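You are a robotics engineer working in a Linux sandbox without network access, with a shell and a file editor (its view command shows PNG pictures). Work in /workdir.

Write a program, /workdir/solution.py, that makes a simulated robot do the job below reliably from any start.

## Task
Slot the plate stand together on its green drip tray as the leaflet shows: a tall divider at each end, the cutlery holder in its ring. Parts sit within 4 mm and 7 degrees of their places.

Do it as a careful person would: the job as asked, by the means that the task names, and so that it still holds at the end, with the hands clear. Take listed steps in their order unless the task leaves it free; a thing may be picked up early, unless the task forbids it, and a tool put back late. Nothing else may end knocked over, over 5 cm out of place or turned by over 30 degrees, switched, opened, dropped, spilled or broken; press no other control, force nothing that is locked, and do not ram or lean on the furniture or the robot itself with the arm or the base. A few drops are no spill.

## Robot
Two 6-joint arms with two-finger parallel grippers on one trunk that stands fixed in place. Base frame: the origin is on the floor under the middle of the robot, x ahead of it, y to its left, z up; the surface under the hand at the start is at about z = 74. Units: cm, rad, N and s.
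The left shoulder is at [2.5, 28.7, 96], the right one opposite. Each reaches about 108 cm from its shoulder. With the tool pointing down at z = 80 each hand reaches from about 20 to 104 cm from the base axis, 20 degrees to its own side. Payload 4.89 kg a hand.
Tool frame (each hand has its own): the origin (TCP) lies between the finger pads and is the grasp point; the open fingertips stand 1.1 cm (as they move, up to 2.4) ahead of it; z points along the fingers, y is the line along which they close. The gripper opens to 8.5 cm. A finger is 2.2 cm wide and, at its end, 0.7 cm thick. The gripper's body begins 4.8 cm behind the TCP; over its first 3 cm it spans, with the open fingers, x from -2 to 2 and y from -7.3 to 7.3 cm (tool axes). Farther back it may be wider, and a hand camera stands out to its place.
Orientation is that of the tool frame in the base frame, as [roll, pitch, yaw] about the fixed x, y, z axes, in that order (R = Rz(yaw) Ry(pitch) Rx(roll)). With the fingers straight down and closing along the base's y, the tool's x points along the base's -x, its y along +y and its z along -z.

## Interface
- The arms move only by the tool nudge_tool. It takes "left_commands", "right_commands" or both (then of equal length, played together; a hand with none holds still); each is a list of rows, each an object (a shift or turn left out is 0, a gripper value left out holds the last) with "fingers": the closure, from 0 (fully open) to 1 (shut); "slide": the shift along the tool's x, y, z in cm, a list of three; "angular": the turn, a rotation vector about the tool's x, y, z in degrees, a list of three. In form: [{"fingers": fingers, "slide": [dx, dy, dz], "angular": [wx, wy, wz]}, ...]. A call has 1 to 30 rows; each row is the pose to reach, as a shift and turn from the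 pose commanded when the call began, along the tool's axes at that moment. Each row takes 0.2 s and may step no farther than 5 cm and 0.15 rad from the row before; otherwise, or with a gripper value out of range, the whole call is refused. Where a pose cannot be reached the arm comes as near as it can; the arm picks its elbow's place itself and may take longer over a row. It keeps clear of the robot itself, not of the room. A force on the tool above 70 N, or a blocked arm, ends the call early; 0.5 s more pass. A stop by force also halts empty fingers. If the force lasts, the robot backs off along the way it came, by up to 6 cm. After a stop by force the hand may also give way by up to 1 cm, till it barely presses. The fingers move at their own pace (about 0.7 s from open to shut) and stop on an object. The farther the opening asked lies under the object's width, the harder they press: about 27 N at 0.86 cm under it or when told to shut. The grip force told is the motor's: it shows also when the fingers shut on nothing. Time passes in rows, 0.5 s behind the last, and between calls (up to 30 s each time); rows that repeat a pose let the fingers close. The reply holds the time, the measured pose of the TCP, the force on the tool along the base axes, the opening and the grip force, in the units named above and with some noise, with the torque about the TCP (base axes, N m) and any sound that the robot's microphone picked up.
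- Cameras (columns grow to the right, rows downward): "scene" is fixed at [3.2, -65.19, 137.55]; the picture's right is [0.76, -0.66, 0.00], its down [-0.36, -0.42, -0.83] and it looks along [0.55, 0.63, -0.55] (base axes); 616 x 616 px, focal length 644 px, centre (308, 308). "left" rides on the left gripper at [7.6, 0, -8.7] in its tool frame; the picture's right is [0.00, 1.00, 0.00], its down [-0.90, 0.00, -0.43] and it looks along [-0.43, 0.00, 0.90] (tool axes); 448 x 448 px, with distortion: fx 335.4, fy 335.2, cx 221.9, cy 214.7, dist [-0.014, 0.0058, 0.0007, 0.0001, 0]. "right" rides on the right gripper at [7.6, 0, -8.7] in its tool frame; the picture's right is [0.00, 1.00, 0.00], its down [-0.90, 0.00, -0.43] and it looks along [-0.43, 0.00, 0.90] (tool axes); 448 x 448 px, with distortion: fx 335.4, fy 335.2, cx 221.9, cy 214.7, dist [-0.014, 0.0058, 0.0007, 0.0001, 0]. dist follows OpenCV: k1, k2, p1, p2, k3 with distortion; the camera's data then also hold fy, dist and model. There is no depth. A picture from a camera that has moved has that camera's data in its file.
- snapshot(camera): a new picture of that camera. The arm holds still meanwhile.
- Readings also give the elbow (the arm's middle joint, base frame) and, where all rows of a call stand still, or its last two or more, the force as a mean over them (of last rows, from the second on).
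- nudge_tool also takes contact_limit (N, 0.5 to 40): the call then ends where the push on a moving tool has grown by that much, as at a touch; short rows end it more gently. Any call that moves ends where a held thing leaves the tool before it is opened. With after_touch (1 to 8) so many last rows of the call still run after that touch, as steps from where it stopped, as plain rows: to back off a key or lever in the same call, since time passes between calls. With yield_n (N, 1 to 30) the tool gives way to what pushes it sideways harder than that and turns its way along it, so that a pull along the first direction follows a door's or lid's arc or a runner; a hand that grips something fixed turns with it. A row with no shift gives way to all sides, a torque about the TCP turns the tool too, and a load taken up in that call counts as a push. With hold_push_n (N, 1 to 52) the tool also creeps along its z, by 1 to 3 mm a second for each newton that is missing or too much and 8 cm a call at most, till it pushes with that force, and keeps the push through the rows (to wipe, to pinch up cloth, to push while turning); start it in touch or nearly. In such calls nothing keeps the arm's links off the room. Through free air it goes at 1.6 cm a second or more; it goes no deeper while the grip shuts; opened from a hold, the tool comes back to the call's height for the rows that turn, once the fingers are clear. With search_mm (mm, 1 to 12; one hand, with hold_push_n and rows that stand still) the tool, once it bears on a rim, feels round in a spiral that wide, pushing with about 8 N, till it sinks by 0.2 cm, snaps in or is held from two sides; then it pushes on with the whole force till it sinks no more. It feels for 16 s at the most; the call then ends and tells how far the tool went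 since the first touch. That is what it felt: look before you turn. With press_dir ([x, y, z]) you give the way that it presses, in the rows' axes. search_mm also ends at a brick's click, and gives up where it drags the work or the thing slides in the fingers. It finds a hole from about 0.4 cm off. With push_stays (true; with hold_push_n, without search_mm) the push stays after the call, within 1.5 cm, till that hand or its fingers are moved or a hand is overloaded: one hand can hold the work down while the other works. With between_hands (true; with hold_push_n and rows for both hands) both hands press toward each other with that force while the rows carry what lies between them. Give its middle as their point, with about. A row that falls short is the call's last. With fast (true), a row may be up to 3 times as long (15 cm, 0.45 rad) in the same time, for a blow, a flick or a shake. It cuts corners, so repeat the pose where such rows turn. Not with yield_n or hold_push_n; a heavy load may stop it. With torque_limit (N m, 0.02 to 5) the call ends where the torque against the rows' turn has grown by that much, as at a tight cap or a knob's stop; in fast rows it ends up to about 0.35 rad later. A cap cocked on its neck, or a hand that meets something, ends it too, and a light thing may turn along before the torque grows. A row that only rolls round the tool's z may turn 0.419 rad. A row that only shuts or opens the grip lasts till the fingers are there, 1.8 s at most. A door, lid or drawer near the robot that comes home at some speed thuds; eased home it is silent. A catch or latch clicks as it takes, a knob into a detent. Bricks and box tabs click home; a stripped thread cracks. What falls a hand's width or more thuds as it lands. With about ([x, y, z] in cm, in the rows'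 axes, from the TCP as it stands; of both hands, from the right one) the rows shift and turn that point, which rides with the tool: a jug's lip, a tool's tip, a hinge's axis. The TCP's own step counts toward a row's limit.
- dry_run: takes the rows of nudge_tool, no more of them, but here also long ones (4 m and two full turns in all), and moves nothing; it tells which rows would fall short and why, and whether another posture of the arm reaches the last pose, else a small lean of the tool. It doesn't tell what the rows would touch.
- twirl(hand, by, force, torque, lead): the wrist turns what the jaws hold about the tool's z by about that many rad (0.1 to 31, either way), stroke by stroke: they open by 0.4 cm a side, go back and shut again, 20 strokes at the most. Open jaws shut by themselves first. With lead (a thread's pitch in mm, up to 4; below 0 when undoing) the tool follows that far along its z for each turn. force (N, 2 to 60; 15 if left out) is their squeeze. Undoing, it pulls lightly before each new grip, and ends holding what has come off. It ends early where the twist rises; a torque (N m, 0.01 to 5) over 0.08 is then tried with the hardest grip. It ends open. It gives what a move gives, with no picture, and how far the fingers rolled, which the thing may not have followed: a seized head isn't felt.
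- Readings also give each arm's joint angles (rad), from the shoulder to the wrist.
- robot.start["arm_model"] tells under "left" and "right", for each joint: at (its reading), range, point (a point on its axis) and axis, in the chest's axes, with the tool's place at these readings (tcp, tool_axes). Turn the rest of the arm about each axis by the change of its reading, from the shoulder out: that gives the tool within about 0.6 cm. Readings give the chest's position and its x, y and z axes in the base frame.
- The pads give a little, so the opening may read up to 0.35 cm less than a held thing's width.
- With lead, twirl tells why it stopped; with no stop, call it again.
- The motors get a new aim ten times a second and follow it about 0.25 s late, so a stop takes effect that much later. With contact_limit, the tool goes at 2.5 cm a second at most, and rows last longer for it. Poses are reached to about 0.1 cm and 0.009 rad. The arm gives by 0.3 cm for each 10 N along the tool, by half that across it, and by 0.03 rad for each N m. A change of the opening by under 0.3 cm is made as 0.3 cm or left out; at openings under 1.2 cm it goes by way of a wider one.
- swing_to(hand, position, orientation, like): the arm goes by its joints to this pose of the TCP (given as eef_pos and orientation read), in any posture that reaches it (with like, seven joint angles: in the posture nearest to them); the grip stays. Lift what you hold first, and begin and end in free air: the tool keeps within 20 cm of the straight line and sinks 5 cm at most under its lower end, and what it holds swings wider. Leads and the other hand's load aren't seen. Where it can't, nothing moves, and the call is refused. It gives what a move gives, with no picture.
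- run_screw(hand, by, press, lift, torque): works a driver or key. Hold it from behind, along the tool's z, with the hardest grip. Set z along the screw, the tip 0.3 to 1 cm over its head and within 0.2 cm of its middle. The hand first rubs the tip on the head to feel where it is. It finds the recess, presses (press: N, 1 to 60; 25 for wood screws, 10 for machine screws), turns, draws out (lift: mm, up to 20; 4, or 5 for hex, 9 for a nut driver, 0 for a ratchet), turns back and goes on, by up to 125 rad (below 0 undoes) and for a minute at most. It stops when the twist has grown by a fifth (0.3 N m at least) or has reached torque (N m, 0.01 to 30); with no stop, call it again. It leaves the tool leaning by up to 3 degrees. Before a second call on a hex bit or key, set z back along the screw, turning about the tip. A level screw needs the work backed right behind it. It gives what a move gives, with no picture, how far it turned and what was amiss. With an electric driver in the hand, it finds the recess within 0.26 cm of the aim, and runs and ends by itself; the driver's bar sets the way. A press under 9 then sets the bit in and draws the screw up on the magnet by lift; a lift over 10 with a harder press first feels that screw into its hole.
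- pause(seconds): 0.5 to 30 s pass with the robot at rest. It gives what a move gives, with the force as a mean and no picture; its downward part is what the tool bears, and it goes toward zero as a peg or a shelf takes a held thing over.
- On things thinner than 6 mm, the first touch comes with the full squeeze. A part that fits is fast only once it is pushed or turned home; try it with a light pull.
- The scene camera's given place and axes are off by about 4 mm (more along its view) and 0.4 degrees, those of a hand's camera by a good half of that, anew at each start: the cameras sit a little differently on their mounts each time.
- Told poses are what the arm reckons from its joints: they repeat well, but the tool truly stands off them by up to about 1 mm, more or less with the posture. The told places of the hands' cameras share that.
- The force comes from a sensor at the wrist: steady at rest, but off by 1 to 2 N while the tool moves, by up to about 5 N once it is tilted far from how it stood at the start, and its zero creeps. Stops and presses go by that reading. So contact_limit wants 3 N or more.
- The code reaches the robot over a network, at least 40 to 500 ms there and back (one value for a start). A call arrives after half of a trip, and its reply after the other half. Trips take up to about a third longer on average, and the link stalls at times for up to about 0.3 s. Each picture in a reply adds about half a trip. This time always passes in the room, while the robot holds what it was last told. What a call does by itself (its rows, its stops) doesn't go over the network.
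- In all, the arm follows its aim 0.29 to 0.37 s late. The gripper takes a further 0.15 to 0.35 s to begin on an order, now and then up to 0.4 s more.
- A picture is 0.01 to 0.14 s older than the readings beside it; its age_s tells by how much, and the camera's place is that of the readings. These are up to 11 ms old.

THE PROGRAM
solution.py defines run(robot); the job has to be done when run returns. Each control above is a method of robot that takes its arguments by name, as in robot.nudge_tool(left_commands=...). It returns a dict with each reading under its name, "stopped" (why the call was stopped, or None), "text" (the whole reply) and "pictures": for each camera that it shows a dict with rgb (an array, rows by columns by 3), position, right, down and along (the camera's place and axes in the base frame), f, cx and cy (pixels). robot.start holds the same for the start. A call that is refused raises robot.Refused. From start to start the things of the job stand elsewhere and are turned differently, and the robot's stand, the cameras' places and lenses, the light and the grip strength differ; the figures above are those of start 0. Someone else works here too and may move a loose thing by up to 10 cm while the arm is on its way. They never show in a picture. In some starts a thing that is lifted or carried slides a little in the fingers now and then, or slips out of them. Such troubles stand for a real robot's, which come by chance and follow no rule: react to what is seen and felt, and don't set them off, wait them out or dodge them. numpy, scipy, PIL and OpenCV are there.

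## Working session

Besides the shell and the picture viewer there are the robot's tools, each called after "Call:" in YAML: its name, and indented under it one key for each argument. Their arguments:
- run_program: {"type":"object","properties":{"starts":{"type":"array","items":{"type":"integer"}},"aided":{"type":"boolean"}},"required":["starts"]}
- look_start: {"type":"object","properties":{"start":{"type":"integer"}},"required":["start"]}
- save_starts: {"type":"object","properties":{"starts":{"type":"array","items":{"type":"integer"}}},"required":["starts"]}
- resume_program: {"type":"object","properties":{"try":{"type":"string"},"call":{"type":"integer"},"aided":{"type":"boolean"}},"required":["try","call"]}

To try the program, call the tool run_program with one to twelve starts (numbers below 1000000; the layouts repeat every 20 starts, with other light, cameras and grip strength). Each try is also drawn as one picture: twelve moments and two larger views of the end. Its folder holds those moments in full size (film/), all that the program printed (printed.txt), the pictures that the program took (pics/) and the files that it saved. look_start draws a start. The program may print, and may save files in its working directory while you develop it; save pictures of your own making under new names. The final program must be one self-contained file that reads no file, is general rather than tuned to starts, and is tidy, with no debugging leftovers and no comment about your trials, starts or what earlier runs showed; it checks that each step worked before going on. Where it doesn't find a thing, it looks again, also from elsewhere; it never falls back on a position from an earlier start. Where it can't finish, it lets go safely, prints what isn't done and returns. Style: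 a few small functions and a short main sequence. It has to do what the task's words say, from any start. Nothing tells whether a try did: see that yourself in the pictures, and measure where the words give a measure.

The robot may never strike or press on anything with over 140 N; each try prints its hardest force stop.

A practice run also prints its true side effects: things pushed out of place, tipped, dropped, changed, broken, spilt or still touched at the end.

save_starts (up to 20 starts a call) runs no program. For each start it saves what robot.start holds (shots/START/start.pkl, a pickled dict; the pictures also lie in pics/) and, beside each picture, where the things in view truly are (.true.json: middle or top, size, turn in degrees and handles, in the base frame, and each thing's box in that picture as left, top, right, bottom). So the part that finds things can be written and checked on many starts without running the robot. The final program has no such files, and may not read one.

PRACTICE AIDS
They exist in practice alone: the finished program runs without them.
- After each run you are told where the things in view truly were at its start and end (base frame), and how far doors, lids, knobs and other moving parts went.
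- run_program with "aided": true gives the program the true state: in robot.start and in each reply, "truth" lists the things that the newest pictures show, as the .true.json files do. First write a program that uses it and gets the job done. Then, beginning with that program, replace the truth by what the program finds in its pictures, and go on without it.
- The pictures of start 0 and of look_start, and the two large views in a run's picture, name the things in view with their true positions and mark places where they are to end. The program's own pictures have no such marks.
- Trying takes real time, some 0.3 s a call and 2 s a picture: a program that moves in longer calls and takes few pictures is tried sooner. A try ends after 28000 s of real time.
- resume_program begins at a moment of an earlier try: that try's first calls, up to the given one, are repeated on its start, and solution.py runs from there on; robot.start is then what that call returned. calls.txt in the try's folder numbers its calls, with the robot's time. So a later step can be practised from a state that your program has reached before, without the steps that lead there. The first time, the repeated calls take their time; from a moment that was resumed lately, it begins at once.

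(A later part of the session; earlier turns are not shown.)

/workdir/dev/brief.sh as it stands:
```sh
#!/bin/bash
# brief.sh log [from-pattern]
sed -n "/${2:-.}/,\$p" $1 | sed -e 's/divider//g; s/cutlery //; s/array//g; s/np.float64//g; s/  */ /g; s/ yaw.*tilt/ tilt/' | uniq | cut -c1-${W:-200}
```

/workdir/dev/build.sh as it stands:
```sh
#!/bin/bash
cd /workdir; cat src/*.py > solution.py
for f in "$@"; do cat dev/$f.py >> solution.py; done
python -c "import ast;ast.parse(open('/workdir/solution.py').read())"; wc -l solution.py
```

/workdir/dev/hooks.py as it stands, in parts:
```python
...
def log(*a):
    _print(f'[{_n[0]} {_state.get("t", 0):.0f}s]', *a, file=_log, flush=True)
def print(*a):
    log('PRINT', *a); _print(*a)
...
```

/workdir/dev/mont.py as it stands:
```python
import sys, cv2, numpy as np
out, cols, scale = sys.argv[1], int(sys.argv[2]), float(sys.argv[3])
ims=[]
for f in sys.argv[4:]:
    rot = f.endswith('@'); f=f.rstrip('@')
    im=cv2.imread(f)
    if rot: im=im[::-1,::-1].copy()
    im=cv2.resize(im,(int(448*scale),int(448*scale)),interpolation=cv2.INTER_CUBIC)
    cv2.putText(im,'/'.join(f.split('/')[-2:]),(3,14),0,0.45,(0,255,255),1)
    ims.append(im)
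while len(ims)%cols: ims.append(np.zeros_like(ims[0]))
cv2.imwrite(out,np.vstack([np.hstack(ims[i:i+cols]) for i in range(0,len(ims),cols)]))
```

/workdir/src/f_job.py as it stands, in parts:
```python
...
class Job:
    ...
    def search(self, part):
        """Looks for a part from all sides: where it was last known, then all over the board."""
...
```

Call:
run_program:
  starts: [57,60,64,65,66,67,68,69,70,71,72,73]
  aided: false

```text
start 57: the program ran to its end; ended at 708 s after 338 calls; force stops 0; side effects: none; picture: runs/023_start57/film.png
truly, at the start (base frame, cm): slotted rail middle [55.3, -17.0, 77.4], turned -90.0 degrees; slotted rail middle [50.8, -17.0, 77.4], turned -90.0 degrees; low divider middle [66.8, 19.0, 78.9], turned -90.0 degrees; low divider middle [66.8, 16.0, 78.9], turned -90.0 degrees; low divider middle [66.8, 13.0, 78.9], turned -90.0 degrees; low divider middle [66.8, 10.0, 78.9], turned -90.0 degrees; low divider middle [66.8, 7.0, 78.9], turned -90.0 degrees; low divider middle [66.8, 4.0, 78.9], turned -90.0 degrees; tall divider middle [70.8, -39.5, 80.9], turned -90.0 degrees; tall divider middle [70.8, -44.0, 80.9], turned -90.0 degrees; cutlery holder middle [57.7, -39.9, 79.9], turned -127.0 degrees; drip tray middle [68.8, -17.0, 76.1], turned -90.0 degrees; plate stand board middle [64.8, -17.0, 75.9], turned -90.0 degrees
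truly, at the end (base frame, cm): slotted rail middle [73.3, -13.4, 77.8], turned -90.0 degrees; slotted rail middle [64.3, -13.4, 77.8], turned -90.0 degrees; low divider middle [68.8, -5.9, 80.1], turned -90.0 degrees; low divider middle [68.8, -8.9, 80.1], turned -90.0 degrees; low divider middle [68.8, -11.9, 80.1], turned -90.0 degrees; low divider middle [68.8, -14.9, 80.1], turned -90.0 degrees; low divider middle [68.9, -17.9, 80.1], turned -90.0 degrees; low divider middle [68.8, -20.9, 80.1], turned -90.0 degrees; tall divider middle [68.8, -2.8, 82.1], turned -90.0 degrees; tall divider middle [68.9, -23.9, 82.1], turned -90.0 degrees; cutlery holder middle [68.7, -30.2, 80.3], turned -174.0 degrees
The plate stand is complete.

start 60: the program ran to its end; ended at 711 s after 347 calls; force stops 0; side effects: none; picture: runs/023_start60/film.png
truly, at the start (base frame, cm): slotted rail middle [50.3, -7.0, 77.4], turned -90.0 degrees; slotted rail middle [45.8, -7.0, 77.4], turned -90.0 degrees; low divider middle [61.8, 29.0, 78.9], turned -90.0 degrees; low divider middle [61.8, 26.0, 78.9], turned -90.0 degrees; low divider middle [61.8, 23.0, 78.9], turned -90.0 degrees; low divider middle [61.8, 20.0, 78.9], turned -90.0 degrees; low divider middle [61.8, 17.0, 78.9], turned -90.0 degrees; low divider middle [61.8, 14.0, 78.9], turned -90.0 degrees; tall divider middle [65.8, -29.5, 80.9], turned -90.0 degrees; tall divider middle [65.8, -34.0, 80.9], turned -90.0 degrees; cutlery holder middle [44.5, -34.9, 79.9], turned -4.0 degrees; plate stand board middle [59.8, -7.0, 75.9], turned -90.0 degrees; drip tray middle [63.8, -7.0, 76.1], turned -90.0 degrees
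truly, at the end (base frame, cm): slotted rail middle [68.3, -3.3, 77.8], turned -90.0 degrees; slotted rail middle [59.3, -3.4, 77.8], turned -90.0 degrees; low divider middle [63.8, 4.2, 80.1], turned -90.0 degrees; low divider middle [63.8, 1.2, 80.1], turned -90.0 degrees; low divider middle [63.8, -1.9, 80.1], turned -90.0 degrees; low divider middle [63.8, -4.8, 80.1], turned -90.0 degrees; low divider middle [63.8, -7.8, 80.1], turned -90.0 degrees; low divider middle [63.8, -10.9, 80.1], turned -90.0 degrees; tall divider middle [63.8, 7.2, 82.1], turned -90.0 degrees; tall divider middle [63.8, -13.8, 82.1], turned -90.0 degrees; cutlery holder middle [63.7, -20.4, 80.3], turned 66.0 degrees
The plate stand is complete.

start 64: the program ran to its end; ended at 701 s after 338 calls; force stops 0; side effects: none; picture: runs/023_start64/film.png
truly, at the start (base frame, cm): slotted rail middle [50.3, -12.0, 77.4], turned -90.0 degrees; slotted rail middle [45.8, -12.0, 77.4], turned -90.0 degrees; low divider middle [61.8, 24.0, 78.9], turned -90.0 degrees; low divider middle [61.8, 21.0, 78.9], turned -90.0 degrees; low divider middle [61.8, 18.0, 78.9], turned -90.0 degrees; low divider middle [61.8, 15.0, 78.9], turned -90.0 degrees; low divider middle [61.8, 12.0, 78.9], turned -90.0 degrees; low divider middle [61.8, 9.0, 78.9], turned -90.0 degrees; tall divider middle [65.8, -34.5, 80.9], turned -90.0 degrees; tall divider middle [65.8, -39.0, 80.9], turned -90.0 degrees; cutlery holder middle [53.7, -46.7, 79.9], turned -126.0 degrees; drip tray middle [63.8, -12.0, 76.1], turned -90.0 degrees; plate stand board middle [59.8, -12.0, 75.9], turned -90.0 degrees
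truly, at the end (base frame, cm): slotted rail middle [68.3, -8.2, 77.8], turned -89.0 degrees; slotted rail middle [59.3, -8.3, 77.8], turned -90.0 degrees; low divider middle [63.7, -0.8, 80.1], turned -90.0 degrees; low divider middle [63.8, -3.7, 80.1], turned -90.0 degrees; low divider middle [63.8, -6.8, 80.1], turned -90.0 degrees; low divider middle [63.8, -9.7, 80.1], turned -90.0 degrees; low divider middle [63.8, -12.7, 80.1], turned -90.0 degrees; low divider middle [63.9, -15.7, 80.1], turned -90.0 degrees; tall divider middle [63.7, 2.3, 82.1], turned -90.0 degrees; tall divider middle [63.9, -18.8, 82.1], turned -90.0 degrees; cutlery holder middle [63.9, -25.1, 80.3], turned -38.0 degrees
The plate stand is complete.

start 65: the program ran to its end; ended at 759 s after 353 calls; force stops 0; side effects: none; picture: runs/023_start65/film.png
truly, at the start (base frame, cm): slotted rail middle [55.3, -7.0, 77.4], turned -90.0 degrees; slotted rail middle [50.8, -7.0, 77.4], turned -90.0 degrees; low divider middle [66.8, 29.0, 78.9], turned -90.0 degrees; low divider middle [66.8, 26.0, 78.9], turned -90.0 degrees; low divider middle [66.8, 23.0, 78.9], turned -90.0 degrees; low divider middle [66.8, 20.0, 78.9], turned -90.0 degrees; low divider middle [66.8, 17.0, 78.9], turned -90.0 degrees; low divider middle [66.8, 14.0, 78.9], turned -90.0 degrees; tall divider middle [70.8, -29.5, 80.9], turned -90.0 degrees; tall divider middle [70.8, -34.0, 80.9], turned -90.0 degrees; cutlery holder middle [51.9, -38.0, 79.9], turned -171.0 degrees; plate stand board middle [64.8, -7.0, 75.9], turned -90.0 degrees; drip tray middle [68.8, -7.0, 76.1], turned -90.0 degrees; plate stand leaflet middle [100.2, 12.3, 87.3], turned -79.0 degrees
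truly, at the end (base frame, cm): slotted rail middle [73.3, -3.4, 77.8], turned -90.0 degrees; slotted rail middle [64.3, -3.5, 77.8], turned -90.0 degrees; low divider middle [68.8, 4.1, 80.1], turned -90.0 degrees; low divider middle [68.8, 1.0, 80.1], turned -90.0 degrees; low divider middle [68.8, -2.0, 80.1], turned -90.0 degrees; low divider middle [68.9, -5.0, 80.1], turned -90.0 degrees; low divider middle [68.8, -8.0, 80.1], turned -90.0 degrees; low divider middle [68.8, -10.9, 80.1], turned -90.0 degrees; tall divider middle [68.8, 7.1, 82.1], turned -90.0 degrees; tall divider middle [68.8, -14.0, 82.1], turned -90.0 degrees; cutlery holder middle [68.8, -20.3, 80.3], turned -106.0 degrees
the cutlery holder is not where it was; trying again
The plate stand is complete.

start 66: the program ran to its end; ended at 691 s after 333 calls; force stops 0; side effects: none; picture: runs/023_start66/film.png
truly, at the start (base frame, cm): slotted rail middle [45.3, 3.0, 77.4], turned -90.0 degrees; slotted rail middle [40.8, 3.0, 77.4], turned -90.0 degrees; low divider middle [56.8, 39.0, 78.9], turned -90.0 degrees; low divider middle [56.8, 36.0, 78.9], turned -90.0 degrees; low divider middle [56.8, 33.0, 78.9], turned -90.0 degrees; low divider middle [56.8, 30.0, 78.9], turned -90.0 degrees; low divider middle [56.8, 27.0, 78.9], turned -90.0 degrees; low divider middle [56.8, 24.0, 78.9], turned -90.0 degrees; tall divider middle [60.8, -19.5, 80.9], turned -90.0 degrees; tall divider middle [60.8, -24.0, 80.9], turned -90.0 degrees; cutlery holder middle [42.1, -27.7, 79.9], turned 38.0 degrees; drip tray middle [58.8, 3.0, 76.1], turned -90.0 degrees; plate stand board middle [54.8, 3.0, 75.9], turned -90.0 degrees; plate stand leaflet middle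 [89.4, 21.6, 87.3], turned -78.0 degrees
truly, at the end (base frame, cm): slotted rail middle [63.3, 6.6, 77.8], turned -90.0 degrees; slotted rail middle [54.3, 6.6, 77.8], turned -90.0 degrees; low divider middle [58.8, 14.1, 80.1], turned -90.0 degrees; low divider middle [58.8, 11.1, 80.1], turned -90.0 degrees; low divider middle [58.7, 8.1, 80.1], turned -90.0 degrees; low divider middle [58.8, 5.1, 80.1], turned -90.0 degrees; low divider middle [58.8, 2.1, 80.1], turned -90.0 degrees; low divider middle [58.8, -0.9, 80.1], turned -90.0 degrees; tall divider middle [58.8, 17.1, 82.1], turned -90.0 degrees; tall divider middle [58.8, -3.9, 82.1], turned -90.0 degrees; cutlery holder middle [58.8, -10.3, 80.3], turned 102.0 degrees
The plate stand is complete.

start 67: the program ran to its end; ended at 712 s after 354 calls; force stops 0; side effects: none; picture: runs/023_start67/film.png
truly, at the start (base frame, cm): slotted rail middle [55.3, -17.0, 77.4], turned -90.0 degrees; slotted rail middle [50.8, -17.0, 77.4], turned -90.0 degrees; low divider middle [66.8, 19.0, 78.9], turned -90.0 degrees; low divider middle [66.8, 16.0, 78.9], turned -90.0 degrees; low divider middle [66.8, 13.0, 78.9], turned -90.0 degrees; low divider middle [66.8, 10.0, 78.9], turned -90.0 degrees; low divider middle [66.8, 7.0, 78.9], turned -90.0 degrees; low divider middle [66.8, 4.0, 78.9], turned -90.0 degrees; tall divider middle [70.8, -39.5, 80.9], turned -90.0 degrees; tall divider middle [70.8, -44.0, 80.9], turned -90.0 degrees; cutlery holder middle [52.9, -44.9, 79.9], turned -14.0 degrees; drip tray middle [68.8, -17.0, 76.1], turned -90.0 degrees; plate stand board middle [64.8, -17.0, 75.9], turned -90.0 degrees
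truly, at the end (base frame, cm): slotted rail middle [73.3, -13.4, 77.8], turned -90.0 degrees; slotted rail middle [64.3, -13.4, 77.8], turned -90.0 degrees; low divider middle [68.8, -5.9, 80.1], turned -90.0 degrees; low divider middle [68.8, -8.9, 80.1], turned -90.0 degrees; low divider middle [68.8, -12.0, 80.1], turned -90.0 degrees; low divider middle [68.8, -14.9, 80.1], turned -90.0 degrees; low divider middle [68.8, -17.9, 80.1], turned -90.0 degrees; low divider middle [68.8, -20.9, 80.1], turned -90.0 degrees; tall divider middle [68.8, -2.9, 82.1], turned -90.0 degrees; tall divider middle [68.8, -23.9, 82.1], turned -90.0 degrees; cutlery holder middle [68.8, -30.3, 80.3], turned -47.0 degrees
The plate stand is complete.

start 68: the program ran to its end; ended at 741 s after 360 calls; force stops 0; side effects: none; picture: runs/023_start68/film.png
truly, at the start (base frame, cm): slotted rail middle [55.3, -17.0, 77.4], turned -90.0 degrees; slotted rail middle [50.8, -17.0, 77.4], turned -90.0 degrees; low divider middle [66.8, 19.0, 78.9], turned -90.0 degrees; low divider middle [66.8, 16.0, 78.9], turned -90.0 degrees; low divider middle [66.8, 13.0, 78.9], turned -90.0 degrees; low divider middle [66.8, 10.0, 78.9], turned -90.0 degrees; low divider middle [66.8, 7.0, 78.9], turned -90.0 degrees; low divider middle [66.8, 4.0, 78.9], turned -90.0 degrees; tall divider middle [70.8, -39.5, 80.9], turned -90.0 degrees; tall divider middle [70.8, -44.0, 80.9], turned -90.0 degrees; cutlery holder middle [48.6, -48.2, 79.9], turned 18.0 degrees; plate stand board middle [64.8, -17.0, 75.9], turned -90.0 degrees
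truly, at the end (base frame, cm): slotted rail middle [73.3, -13.4, 77.8], turned -90.0 degrees; slotted rail middle [64.3, -13.4, 77.8], turned -90.0 degrees; low divider middle [68.8, -5.9, 80.1], turned -90.0 degrees; low divider middle [68.8, -8.9, 80.1], turned -90.0 degrees; low divider middle [68.8, -11.9, 80.1], turned -90.0 degrees; low divider middle [68.8, -14.9, 80.1], turned -90.0 degrees; low divider middle [68.8, -17.9, 80.1], turned -90.0 degrees; low divider middle [68.8, -20.9, 80.1], turned -90.0 degrees; tall divider middle [68.9, -2.9, 82.1], turned -90.0 degrees; tall divider middle [68.8, -23.9, 82.1], turned -90.0 degrees; cutlery holder middle [68.8, -30.2, 80.3], turned -8.0 degrees
The plate stand is complete.

start 69: the program ran to its end; ended at 712 s after 367 calls; force stops 0; side effects: none; picture: runs/023_start69/film.png
truly, at the start (base frame, cm): slotted rail middle [50.3, -12.0, 77.4], turned -90.0 degrees; slotted rail middle [45.8, -12.0, 77.4], turned -90.0 degrees; low divider middle [61.8, 24.0, 78.9], turned -90.0 degrees; low divider middle [61.8, 21.0, 78.9], turned -90.0 degrees; low divider middle [61.8, 18.0, 78.9], turned -90.0 degrees; low divider middle [61.8, 15.0, 78.9], turned -90.0 degrees; low divider middle [61.8, 12.0, 78.9], turned -90.0 degrees; low divider middle [61.8, 9.0, 78.9], turned -90.0 degrees; tall divider middle [65.8, -34.5, 80.9], turned -90.0 degrees; tall divider middle [65.8, -39.0, 80.9], turned -90.0 degrees; cutlery holder middle [47.4, -34.9, 79.9], turned -21.0 degrees; plate stand board middle [59.8, -12.0, 75.9], turned -90.0 degrees; drip tray middle [63.8, -12.0, 76.1], turned -90.0 degrees; plate stand leaflet middle [94.7, 12.8, 87.3], turned -89.0 degrees
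truly, at the end (base frame, cm): slotted rail middle [68.2, -8.3, 77.8], turned -90.0 degrees; slotted rail middle [59.2, -8.3, 77.8], turned -90.0 degrees; low divider middle [63.7, -0.8, 80.1], turned -90.0 degrees; low divider middle [63.7, -3.7, 80.1], turned -90.0 degrees; low divider middle [63.7, -6.8, 80.1], turned -90.0 degrees; low divider middle [63.7, -9.8, 80.1], turned -90.0 degrees; low divider middle [63.7, -12.8, 80.1], turned -90.0 degrees; low divider middle [63.7, -15.8, 80.1], turned -90.0 degrees; tall divider middle [63.7, 2.3, 82.1], turned -90.0 degrees; tall divider middle [63.7, -18.8, 82.1], turned -90.0 degrees; cutlery holder middle [63.7, -25.3, 80.3], turned 39.0 degrees
The plate stand is complete.

start 70: the program ran to its end; ended at 719 s after 359 calls; force stops 0; side effects: none; picture: runs/023_start70/film.png
truly, at the start (base frame, cm): slotted rail middle [50.3, -17.0, 77.4], turned -90.0 degrees; slotted rail middle [45.8, -17.0, 77.4], turned -90.0 degrees; low divider middle [61.8, 19.0, 78.9], turned -90.0 degrees; low divider middle [61.8, 16.0, 78.9], turned -90.0 degrees; low divider middle [61.8, 13.0, 78.9], turned -90.0 degrees; low divider middle [61.8, 10.0, 78.9], turned -90.0 degrees; low divider middle [61.8, 7.0, 78.9], turned -90.0 degrees; low divider middle [61.8, 4.0, 78.9], turned -90.0 degrees; tall divider middle [65.8, -39.5, 80.9], turned -90.0 degrees; tall divider middle [65.8, -44.0, 80.9], turned -90.0 degrees; cutlery holder middle [44.3, -47.4, 79.9], turned -56.0 degrees; drip tray middle [63.8, -17.0, 76.1], turned -90.0 degrees; plate stand board middle [59.8, -17.0, 75.9], turned -90.0 degrees
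truly, at the end (base frame, cm): slotted rail middle [68.3, -13.4, 77.8], turned -90.0 degrees; slotted rail middle [59.3, -13.4, 77.8], turned -90.0 degrees; low divider middle [63.8, -11.9, 80.1], turned -90.0 degrees; low divider middle [63.8, -14.9, 80.1], turned -89.0 degrees; low divider middle [63.8, -17.9, 80.1], turned -90.0 degrees; low divider middle [63.8, -20.9, 80.1], turned -90.0 degrees; tall divider middle [63.7, -2.8, 82.1], turned -90.0 degrees; tall divider middle [63.8, -23.9, 82.1], turned -90.0 degrees; cutlery holder middle [63.7, -30.2, 80.3], turned -88.0 degrees
The plate stand is complete.

start 71: the program ran to its end; ended at 835 s after 347 calls; force stops 0; side effects: none; picture: runs/023_start71/film.png
truly, at the start (base frame, cm): slotted rail middle [65.3, -12.0, 77.4], turned -90.0 degrees; slotted rail middle [60.8, -12.0, 77.4], turned -90.0 degrees; low divider middle [76.8, 24.0, 78.9], turned -90.0 degrees; low divider middle [76.8, 21.0, 78.9], turned -90.0 degrees; low divider middle [76.8, 18.0, 78.9], turned -90.0 degrees; low divider middle [76.8, 15.0, 78.9], turned -90.0 degrees; low divider middle [76.8, 12.0, 78.9], turned -90.0 degrees; low divider middle [76.8, 9.0, 78.9], turned -90.0 degrees; tall divider middle [80.8, -34.5, 80.9], turned -90.0 degrees; tall divider middle [80.8, -39.0, 80.9], turned -90.0 degrees; cutlery holder middle [63.9, -44.2, 79.9], turned -161.0 degrees; plate stand board middle [74.8, -12.0, 75.9], turned -90.0 degrees; drip tray middle [78.8, -12.0, 76.1], turned -90.0 degrees
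truly, at the end (base frame, cm): slotted rail middle [83.4, -8.4, 77.8], turned -90.0 degrees; slotted rail middle [74.4, -8.4, 77.8], turned -90.0 degrees; low divider middle [78.9, -0.9, 80.1], turned -90.0 degrees; low divider middle [78.9, -4.0, 80.1], turned -90.0 degrees; low divider middle [78.9, -7.0, 80.1], turned -90.0 degrees; low divider middle [78.9, -9.9, 80.1], turned -90.0 degrees; low divider middle [78.9, -12.9, 80.1], turned -90.0 degrees; low divider middle [78.9, -15.9, 80.1], turned -90.0 degrees; tall divider middle [78.9, 2.1, 82.1], turned -90.0 degrees; tall divider middle [78.9, -18.9, 82.1], turned -90.0 degrees; cutlery holder middle [78.8, -25.4, 80.3], turned -83.0 degrees
The plate stand is complete.

start 72: the program ran to its end; ended at 703 s after 344 calls; force stops 0; side effects: none; picture: runs/023_start72/film.png
truly, at the start (base frame, cm): slotted rail middle [50.3, -12.0, 77.4], turned -90.0 degrees; slotted rail middle [45.8, -12.0, 77.4], turned -90.0 degrees; low divider middle [61.8, 24.0, 78.9], turned -90.0 degrees; low divider middle [61.8, 21.0, 78.9], turned -90.0 degrees; low divider middle [61.8, 18.0, 78.9], turned -90.0 degrees; low divider middle [61.8, 15.0, 78.9], turned -90.0 degrees; low divider middle [61.8, 12.0, 78.9], turned -90.0 degrees; low divider middle [61.8, 9.0, 78.9], turned -90.0 degrees; tall divider middle [65.8, -34.5, 80.9], turned -90.0 degrees; tall divider middle [65.8, -39.0, 80.9], turned -90.0 degrees; cutlery holder middle [53.3, -39.3, 79.9], turned 87.0 degrees; plate stand leaflet middle [92.4, 2.3, 87.3], turned -90.0 degrees; drip tray middle [63.8, -12.0, 76.1], turned -90.0 degrees; plate stand board middle [59.8, -12.0, 75.9], turned -90.0 degrees
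truly, at the end (base frame, cm): slotted rail middle [68.4, -8.4, 77.8], turned -90.0 degrees; slotted rail middle [59.4, -8.4, 77.8], turned -90.0 degrees; low divider middle [63.8, -6.9, 80.1], turned -90.0 degrees; low divider middle [63.8, -10.0, 80.1], turned -90.0 degrees; low divider middle [63.8, -12.9, 80.1], turned -90.0 degrees; low divider middle [63.9, -15.9, 80.1], turned -90.0 degrees; tall divider middle [63.9, -18.9, 82.1], turned -90.0 degrees; cutlery holder middle [63.8, -25.4, 80.3], turned 164.0 degrees
The plate stand is complete.

start 73: the program ran to its end; ended at 702 s after 353 calls; force stops 0; side effects: none; picture: runs/023_start73/film.png
truly, at the start (base frame, cm): slotted rail middle [60.3, 3.0, 77.4], turned -90.0 degrees; slotted rail middle [55.8, 3.0, 77.4], turned -90.0 degrees; low divider middle [71.8, 39.0, 78.9], turned -90.0 degrees; low divider middle [71.8, 36.0, 78.9], turned -90.0 degrees; low divider middle [71.8, 33.0, 78.9], turned -90.0 degrees; low divider middle [71.8, 30.0, 78.9], turned -90.0 degrees; low divider middle [71.8, 27.0, 78.9], turned -90.0 degrees; low divider middle [71.8, 24.0, 78.9], turned -90.0 degrees; tall divider middle [75.8, -19.5, 80.9], turned -90.0 degrees; tall divider middle [75.8, -24.0, 80.9], turned -90.0 degrees; cutlery holder middle [57.5, -24.3, 79.9], turned 91.0 degrees; plate stand board middle [69.8, 3.0, 75.9], turned -90.0 degrees; drip tray middle [73.8, 3.0, 76.1], turned -90.0 degrees
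truly, at the end (base frame, cm): slotted rail middle [78.2, 6.7, 77.8], turned -90.0 degrees; slotted rail middle [69.2, 6.7, 77.8], turned -90.0 degrees; low divider middle [73.7, 14.2, 80.1], turned -90.0 degrees; low divider middle [73.7, 11.2, 80.1], turned -90.0 degrees; low divider middle [73.7, 8.2, 80.1], turned -90.0 degrees; low divider middle [73.7, 5.2, 80.1], turned -90.0 degrees; low divider middle [73.7, 2.2, 80.1], turned -90.0 degrees; low divider middle [73.7, -0.8, 80.1], turned -90.0 degrees; tall divider middle [73.7, 17.2, 82.1], turned -90.0 degrees; tall divider middle [73.7, -3.8, 82.1], turned -90.0 degrees; cutlery holder middle [73.6, -10.1, 80.3], turned 151.0 degrees
The plate stand is complete.
```

View /workdir/runs/023_start72/film.png

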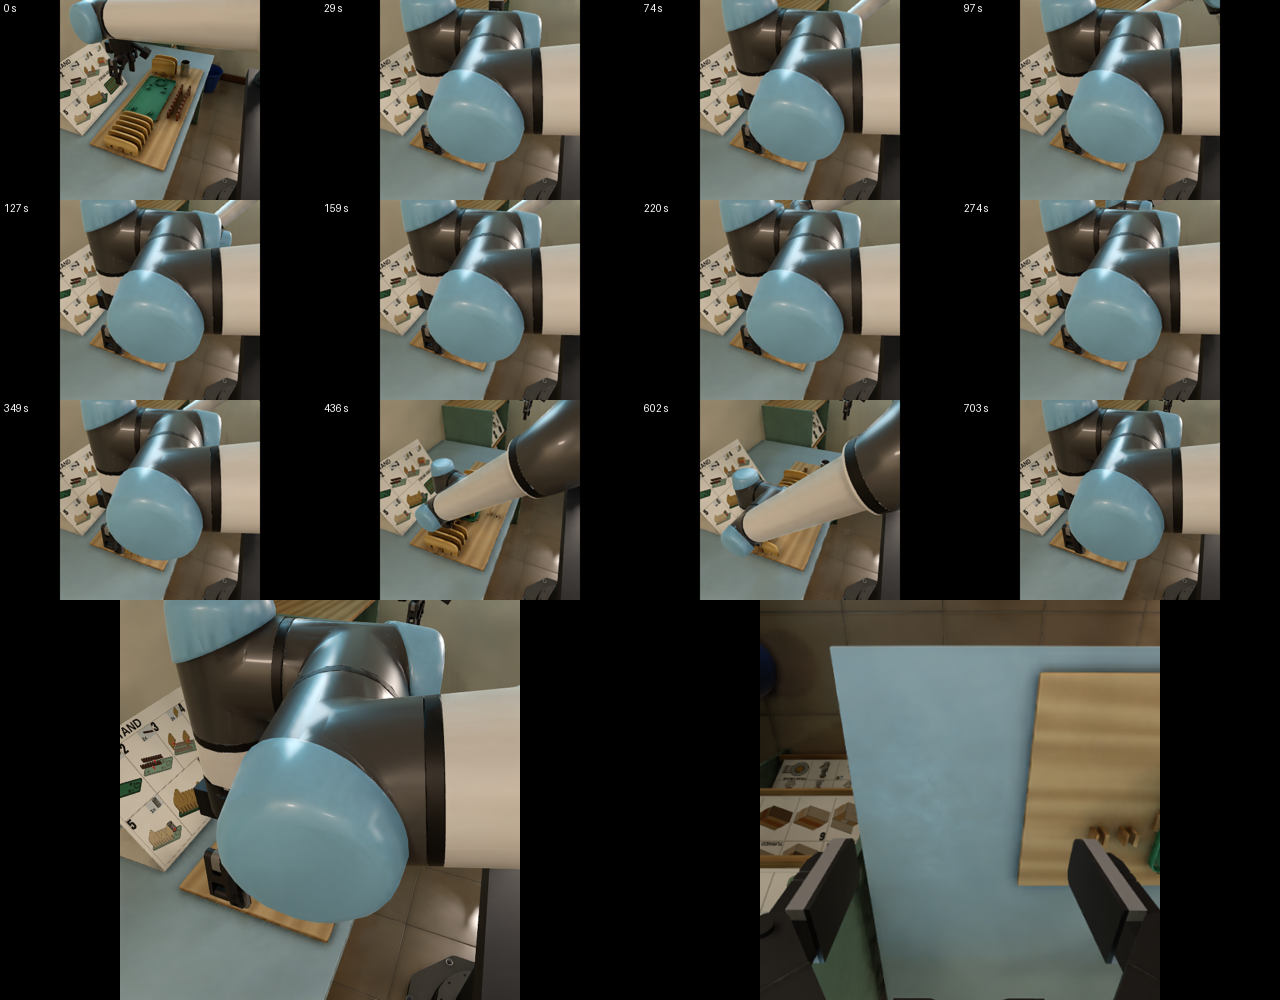

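```bash
cd /workdir; for s in 57 60 64 65 66 67 68 69 70 71 72 73; do echo "--- $s"; grep -E "FEEL|SLIP|PRINT|REJECTED|PRESS|short|align.* [23] |views=4" runs/023_start$s/log.txt | sed -e 's/divider//g; s/cutlery //; s/  */ /g; s/the right tool went since the first touch/went/; s/the left tool went since the first touch/went/' | grep -v complete | cut -c1-150; done; cat > /tmp/t.py <<'EOF'
import re, glob, numpy as np, sys
for f in sorted(glob.glob('/workdir/runs/%s_*/log.txt' % sys.argv[1])):
    for l in open(f):
        m = re.search(r'best (.*) n=(\d+) views=([234]) ev=(\S+) share=(\S+) moved \[(.*?)\] (\S+)deg', l)
        if m and int(m[2]) > 2:
            mv = np.array(m[6].split(), float)
            if np.linalg.norm(mv) > 0.6 or float(m[5]) < 0.6: print(f.split('/')[-2], l.split(']')[0], m[1], m[3], m[4], m[5], mv, m[7], 'REJ' * ('REJ' in l))
EOF
cp /tmp/t.py dev/slides.py; python dev/slides.py 023
```

```text
--- 57
--- 60
--- 64
[327 680s] FEEL {'went': '[0.18, 0.23, 0.1]'}
--- 65
[310 669s] best holder n=1 views=1 ev=-26 share=0.08 moved [0.37 0.13 0. ] 1.5deg REJECTED
[310 669s] PRINT the holder is not where it was; trying again
--- 66
--- 67
[152 315s] short right [0.52 0.44] posture [ 27. 0. -0. -27.] span [67.87]
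--- 68
--- 69
[347 676s] best holder n=30 views=2 ev=33 share=0.57 moved [-0.21 -0.15 0.18] 1.9deg REJECTED
--- 70
[141 288s] align right 3 False [ 63.65 -16.82 75.06] [ 0.01 0.01 -90.04]
[147 307s] short right [0.49 0.34] posture [ 29. 0. -0. -29.] span [64.16]
[178 369s] short right [0.47 0.23] posture [ 31. 0. 0. -31.] span [65.92]
[275 560s] best low n=30 views=2 ev=43 share=0.54 moved [-0.04 0.04 -2.17] 0.8deg REJECTED
[282 568s] best low n=30 views=4 ev=123 share=0.59 moved [-0.06 0.06 -2.2 ] 0.5deg 
[337 679s] best holder n=30 views=2 ev=31 share=0.54 moved [ 0.03 0. -0.14] 0.5deg REJECTED
--- 71
[324 785s] best holder n=30 views=2 ev=29 share=0.54 moved [0.2 0.05 0.02] 0.3deg REJECTED
--- 72
--- 73
[342 681s] FEEL {'went': '[-0.29, 0.46, 0.12]'}
[344 685s] short right [0.55 1.15] posture [16. 1. -1. 48.] span [66.77]
023_start57 [323 676s cutlery holder 2 32 0.57 [ 0.16 -0.09 -0.01] 0.5 
023_start69 [347 676s cutlery holder 2 33 0.57 [-0.21 -0.15  0.18] 1.9 REJ
023_start70 [96 192s tall divider 2 91 0.82 [-0.04  0.1  -1.35] 0.5 
023_start70 [190 390s low divider 2 49 0.57 [ 0.03  0.05 -0.09] 0.6 
023_start70 [275 560s low divider 2 43 0.54 [-0.04  0.04 -2.17] 0.8 REJ
023_start70 [282 568s low divider 4 123 0.59 [-0.06  0.06 -2.2 ] 0.5 
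023_start70 [337 679s cutlery holder 2 31 0.54 [ 0.03  0.   -0.14] 0.5 REJ
023_start70 [341 683s cutlery holder 3 45 0.58 [ 0.09 -0.   -0.08] 0.4 
023_start71 [324 785s cutlery holder 2 29 0.54 [0.2  0.05 0.02] 0.3 REJ
023_start71 [329 793s cutlery holder 3 53 0.59 [ 0.04  0.03 -0.01] 0.6 
023_start73 [336 652s cutlery holder 2 34 0.55 [ 0.14 -0.01  0.28] 0.8 
```

```bash
cd /workdir; python dev/mont.py dev/out.png 4 0.85 $(ls runs/023_start70/pics/*.png | tail -4) $(ls runs/023_start72/pics/*.png | tail -4); W=170 dev/brief.sh runs/023_start64/log.txt "=====.*holder"; W=170 dev/brief.sh runs/023_start73/log.txt "=====.*holder";  W=170 dev/brief.sh runs/023_start69/log.txt "=====.*holder"
```

```text
[305 618s] ===== holder [13.3 0. 0.4]
[308 628s] take holder right w 5.8 tip [-0. -0. 4.55] z [-0. -0. -1.] posture [-22. 0. 0. -4.] cost 0.40
[310 630s] best holder n=1 views=1 ev=58 share=0.78 moved [-0.05 0.02 -0.02] 0.7deg 
[320 650s] best holder n=30 views=2 ev=45 share=0.66 moved [-0.13 0.02 0.04] 0.8deg 
[326 661s] note {'stopped': 'touch'}
[327 680s] FEEL {'the right tool went since the first touch': '[0.18, 0.23, 0.1]'}
[327 680s] withdraw right part at [13.15 0.22 0.6 ] gap 5.7
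[336 695s] best holder n=2 views=3 ev=128 share=0.72 moved [ 0.07 0.03 -0.04] 29.0deg 
[338 701s] PRINT The plate stand is complete.
[338 701s] cpu 41.689548437
[320 620s] ===== holder [13.3 0. 0.4]
[323 629s] take holder right w 5.8 tip [-0. 0. 4.55] z [ 0. 0. -1.] posture [ 5. -0. -0. 2.] cost 0.40
[325 632s] best holder n=1 views=1 ev=46 share=0.76 moved [-0.19 0. -0.02] 1.3deg 
[336 652s] best holder n=30 views=2 ev=34 share=0.55 moved [ 0.14 -0.01 0.28] 0.8deg 
[341 662s] note {'stopped': 'touch'}
[342 681s] FEEL {'the right tool went since the first touch': '[-0.29, 0.46, 0.12]'}
[342 681s] withdraw right part at [12.92 -0.28 0.83] gap 5.8
[344 685s] short right [0.55 1.15] posture [16. 1. -1. 48.] span [66.77]
[350 694s] best holder n=2 views=3 ev=142 share=0.78 moved [-0.1 -0.07 -0.08] 2.9deg 
[353 702s] PRINT The plate stand is complete.
[353 702s] cpu 41.346881388
[332 645s] ===== holder [13.3 0. 0.4]
[334 653s] take holder right w 5.8 tip [-0. 0. 4.55] z [ 0. -0. -1.] posture [-9. 0. -0. 7.] cost 0.40
[337 657s] best holder n=1 views=1 ev=53 share=0.74 moved [ 0.06 0.16 -0.02] 1.9deg 
[347 676s] best holder n=30 views=2 ev=33 share=0.57 moved [-0.21 -0.15 0.18] 1.9deg REJECTED
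[351 680s] best holder n=30 views=3 ev=61 share=0.65 moved [-0.19 -0.06 0.1 ] 0.8deg 
[355 691s] withdraw right part at [13.28 -0.02 0.54] gap 5.8
[365 707s] best holder n=2 views=3 ev=143 share=0.77 moved [ 0.13 -0.09 -0.05] 1.1deg 
[367 712s] PRINT The plate stand is complete.
[367 712s] cpu 45.036344806
```

View /workdir/dev/out.png

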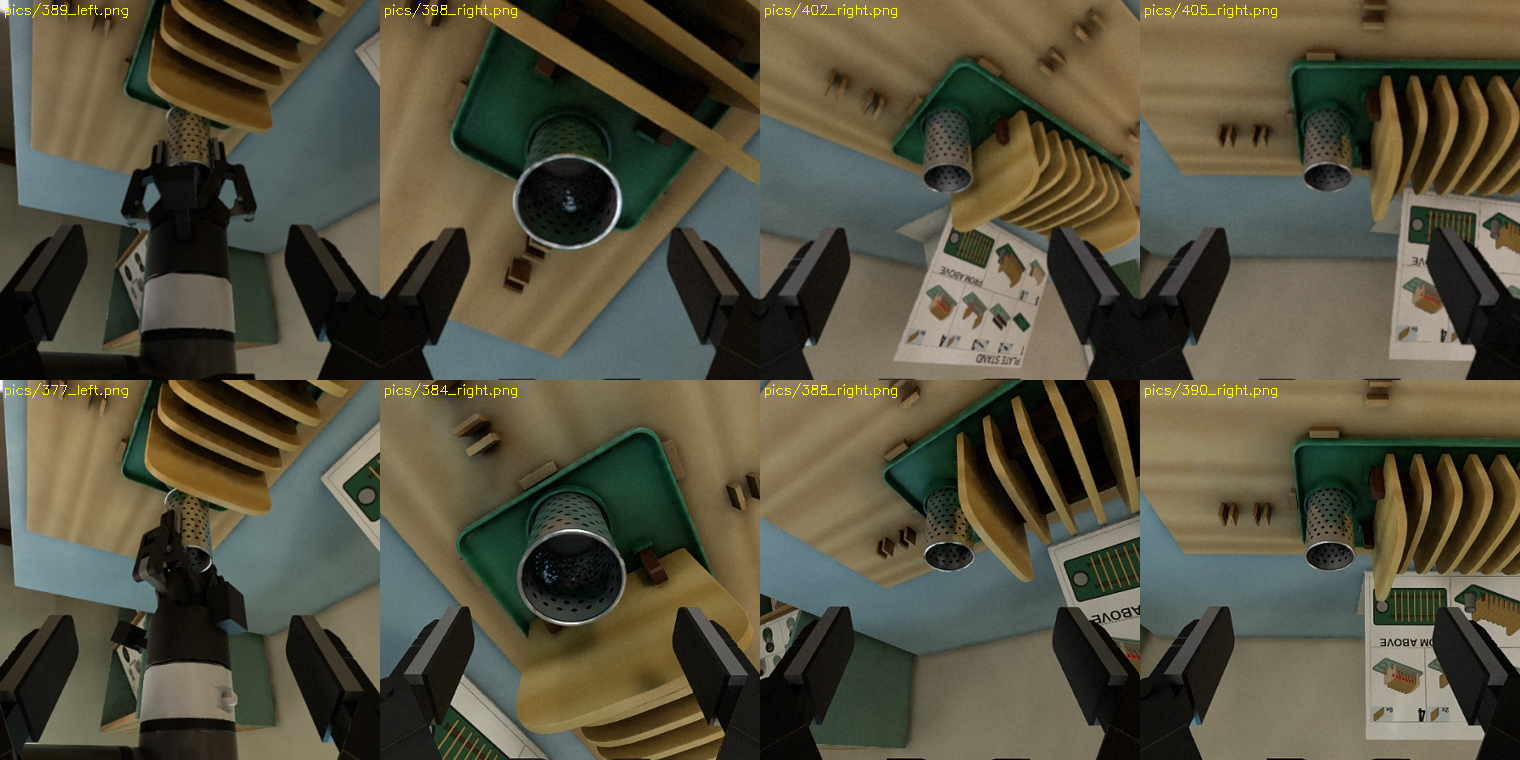

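```bash
cd /workdir; dev/build.sh; cp solution.py solution_v5_clean.py; cp -r src src_v5; dev/build.sh hooks drops
```

```text
1241 solution.py
1373 solution.py
```

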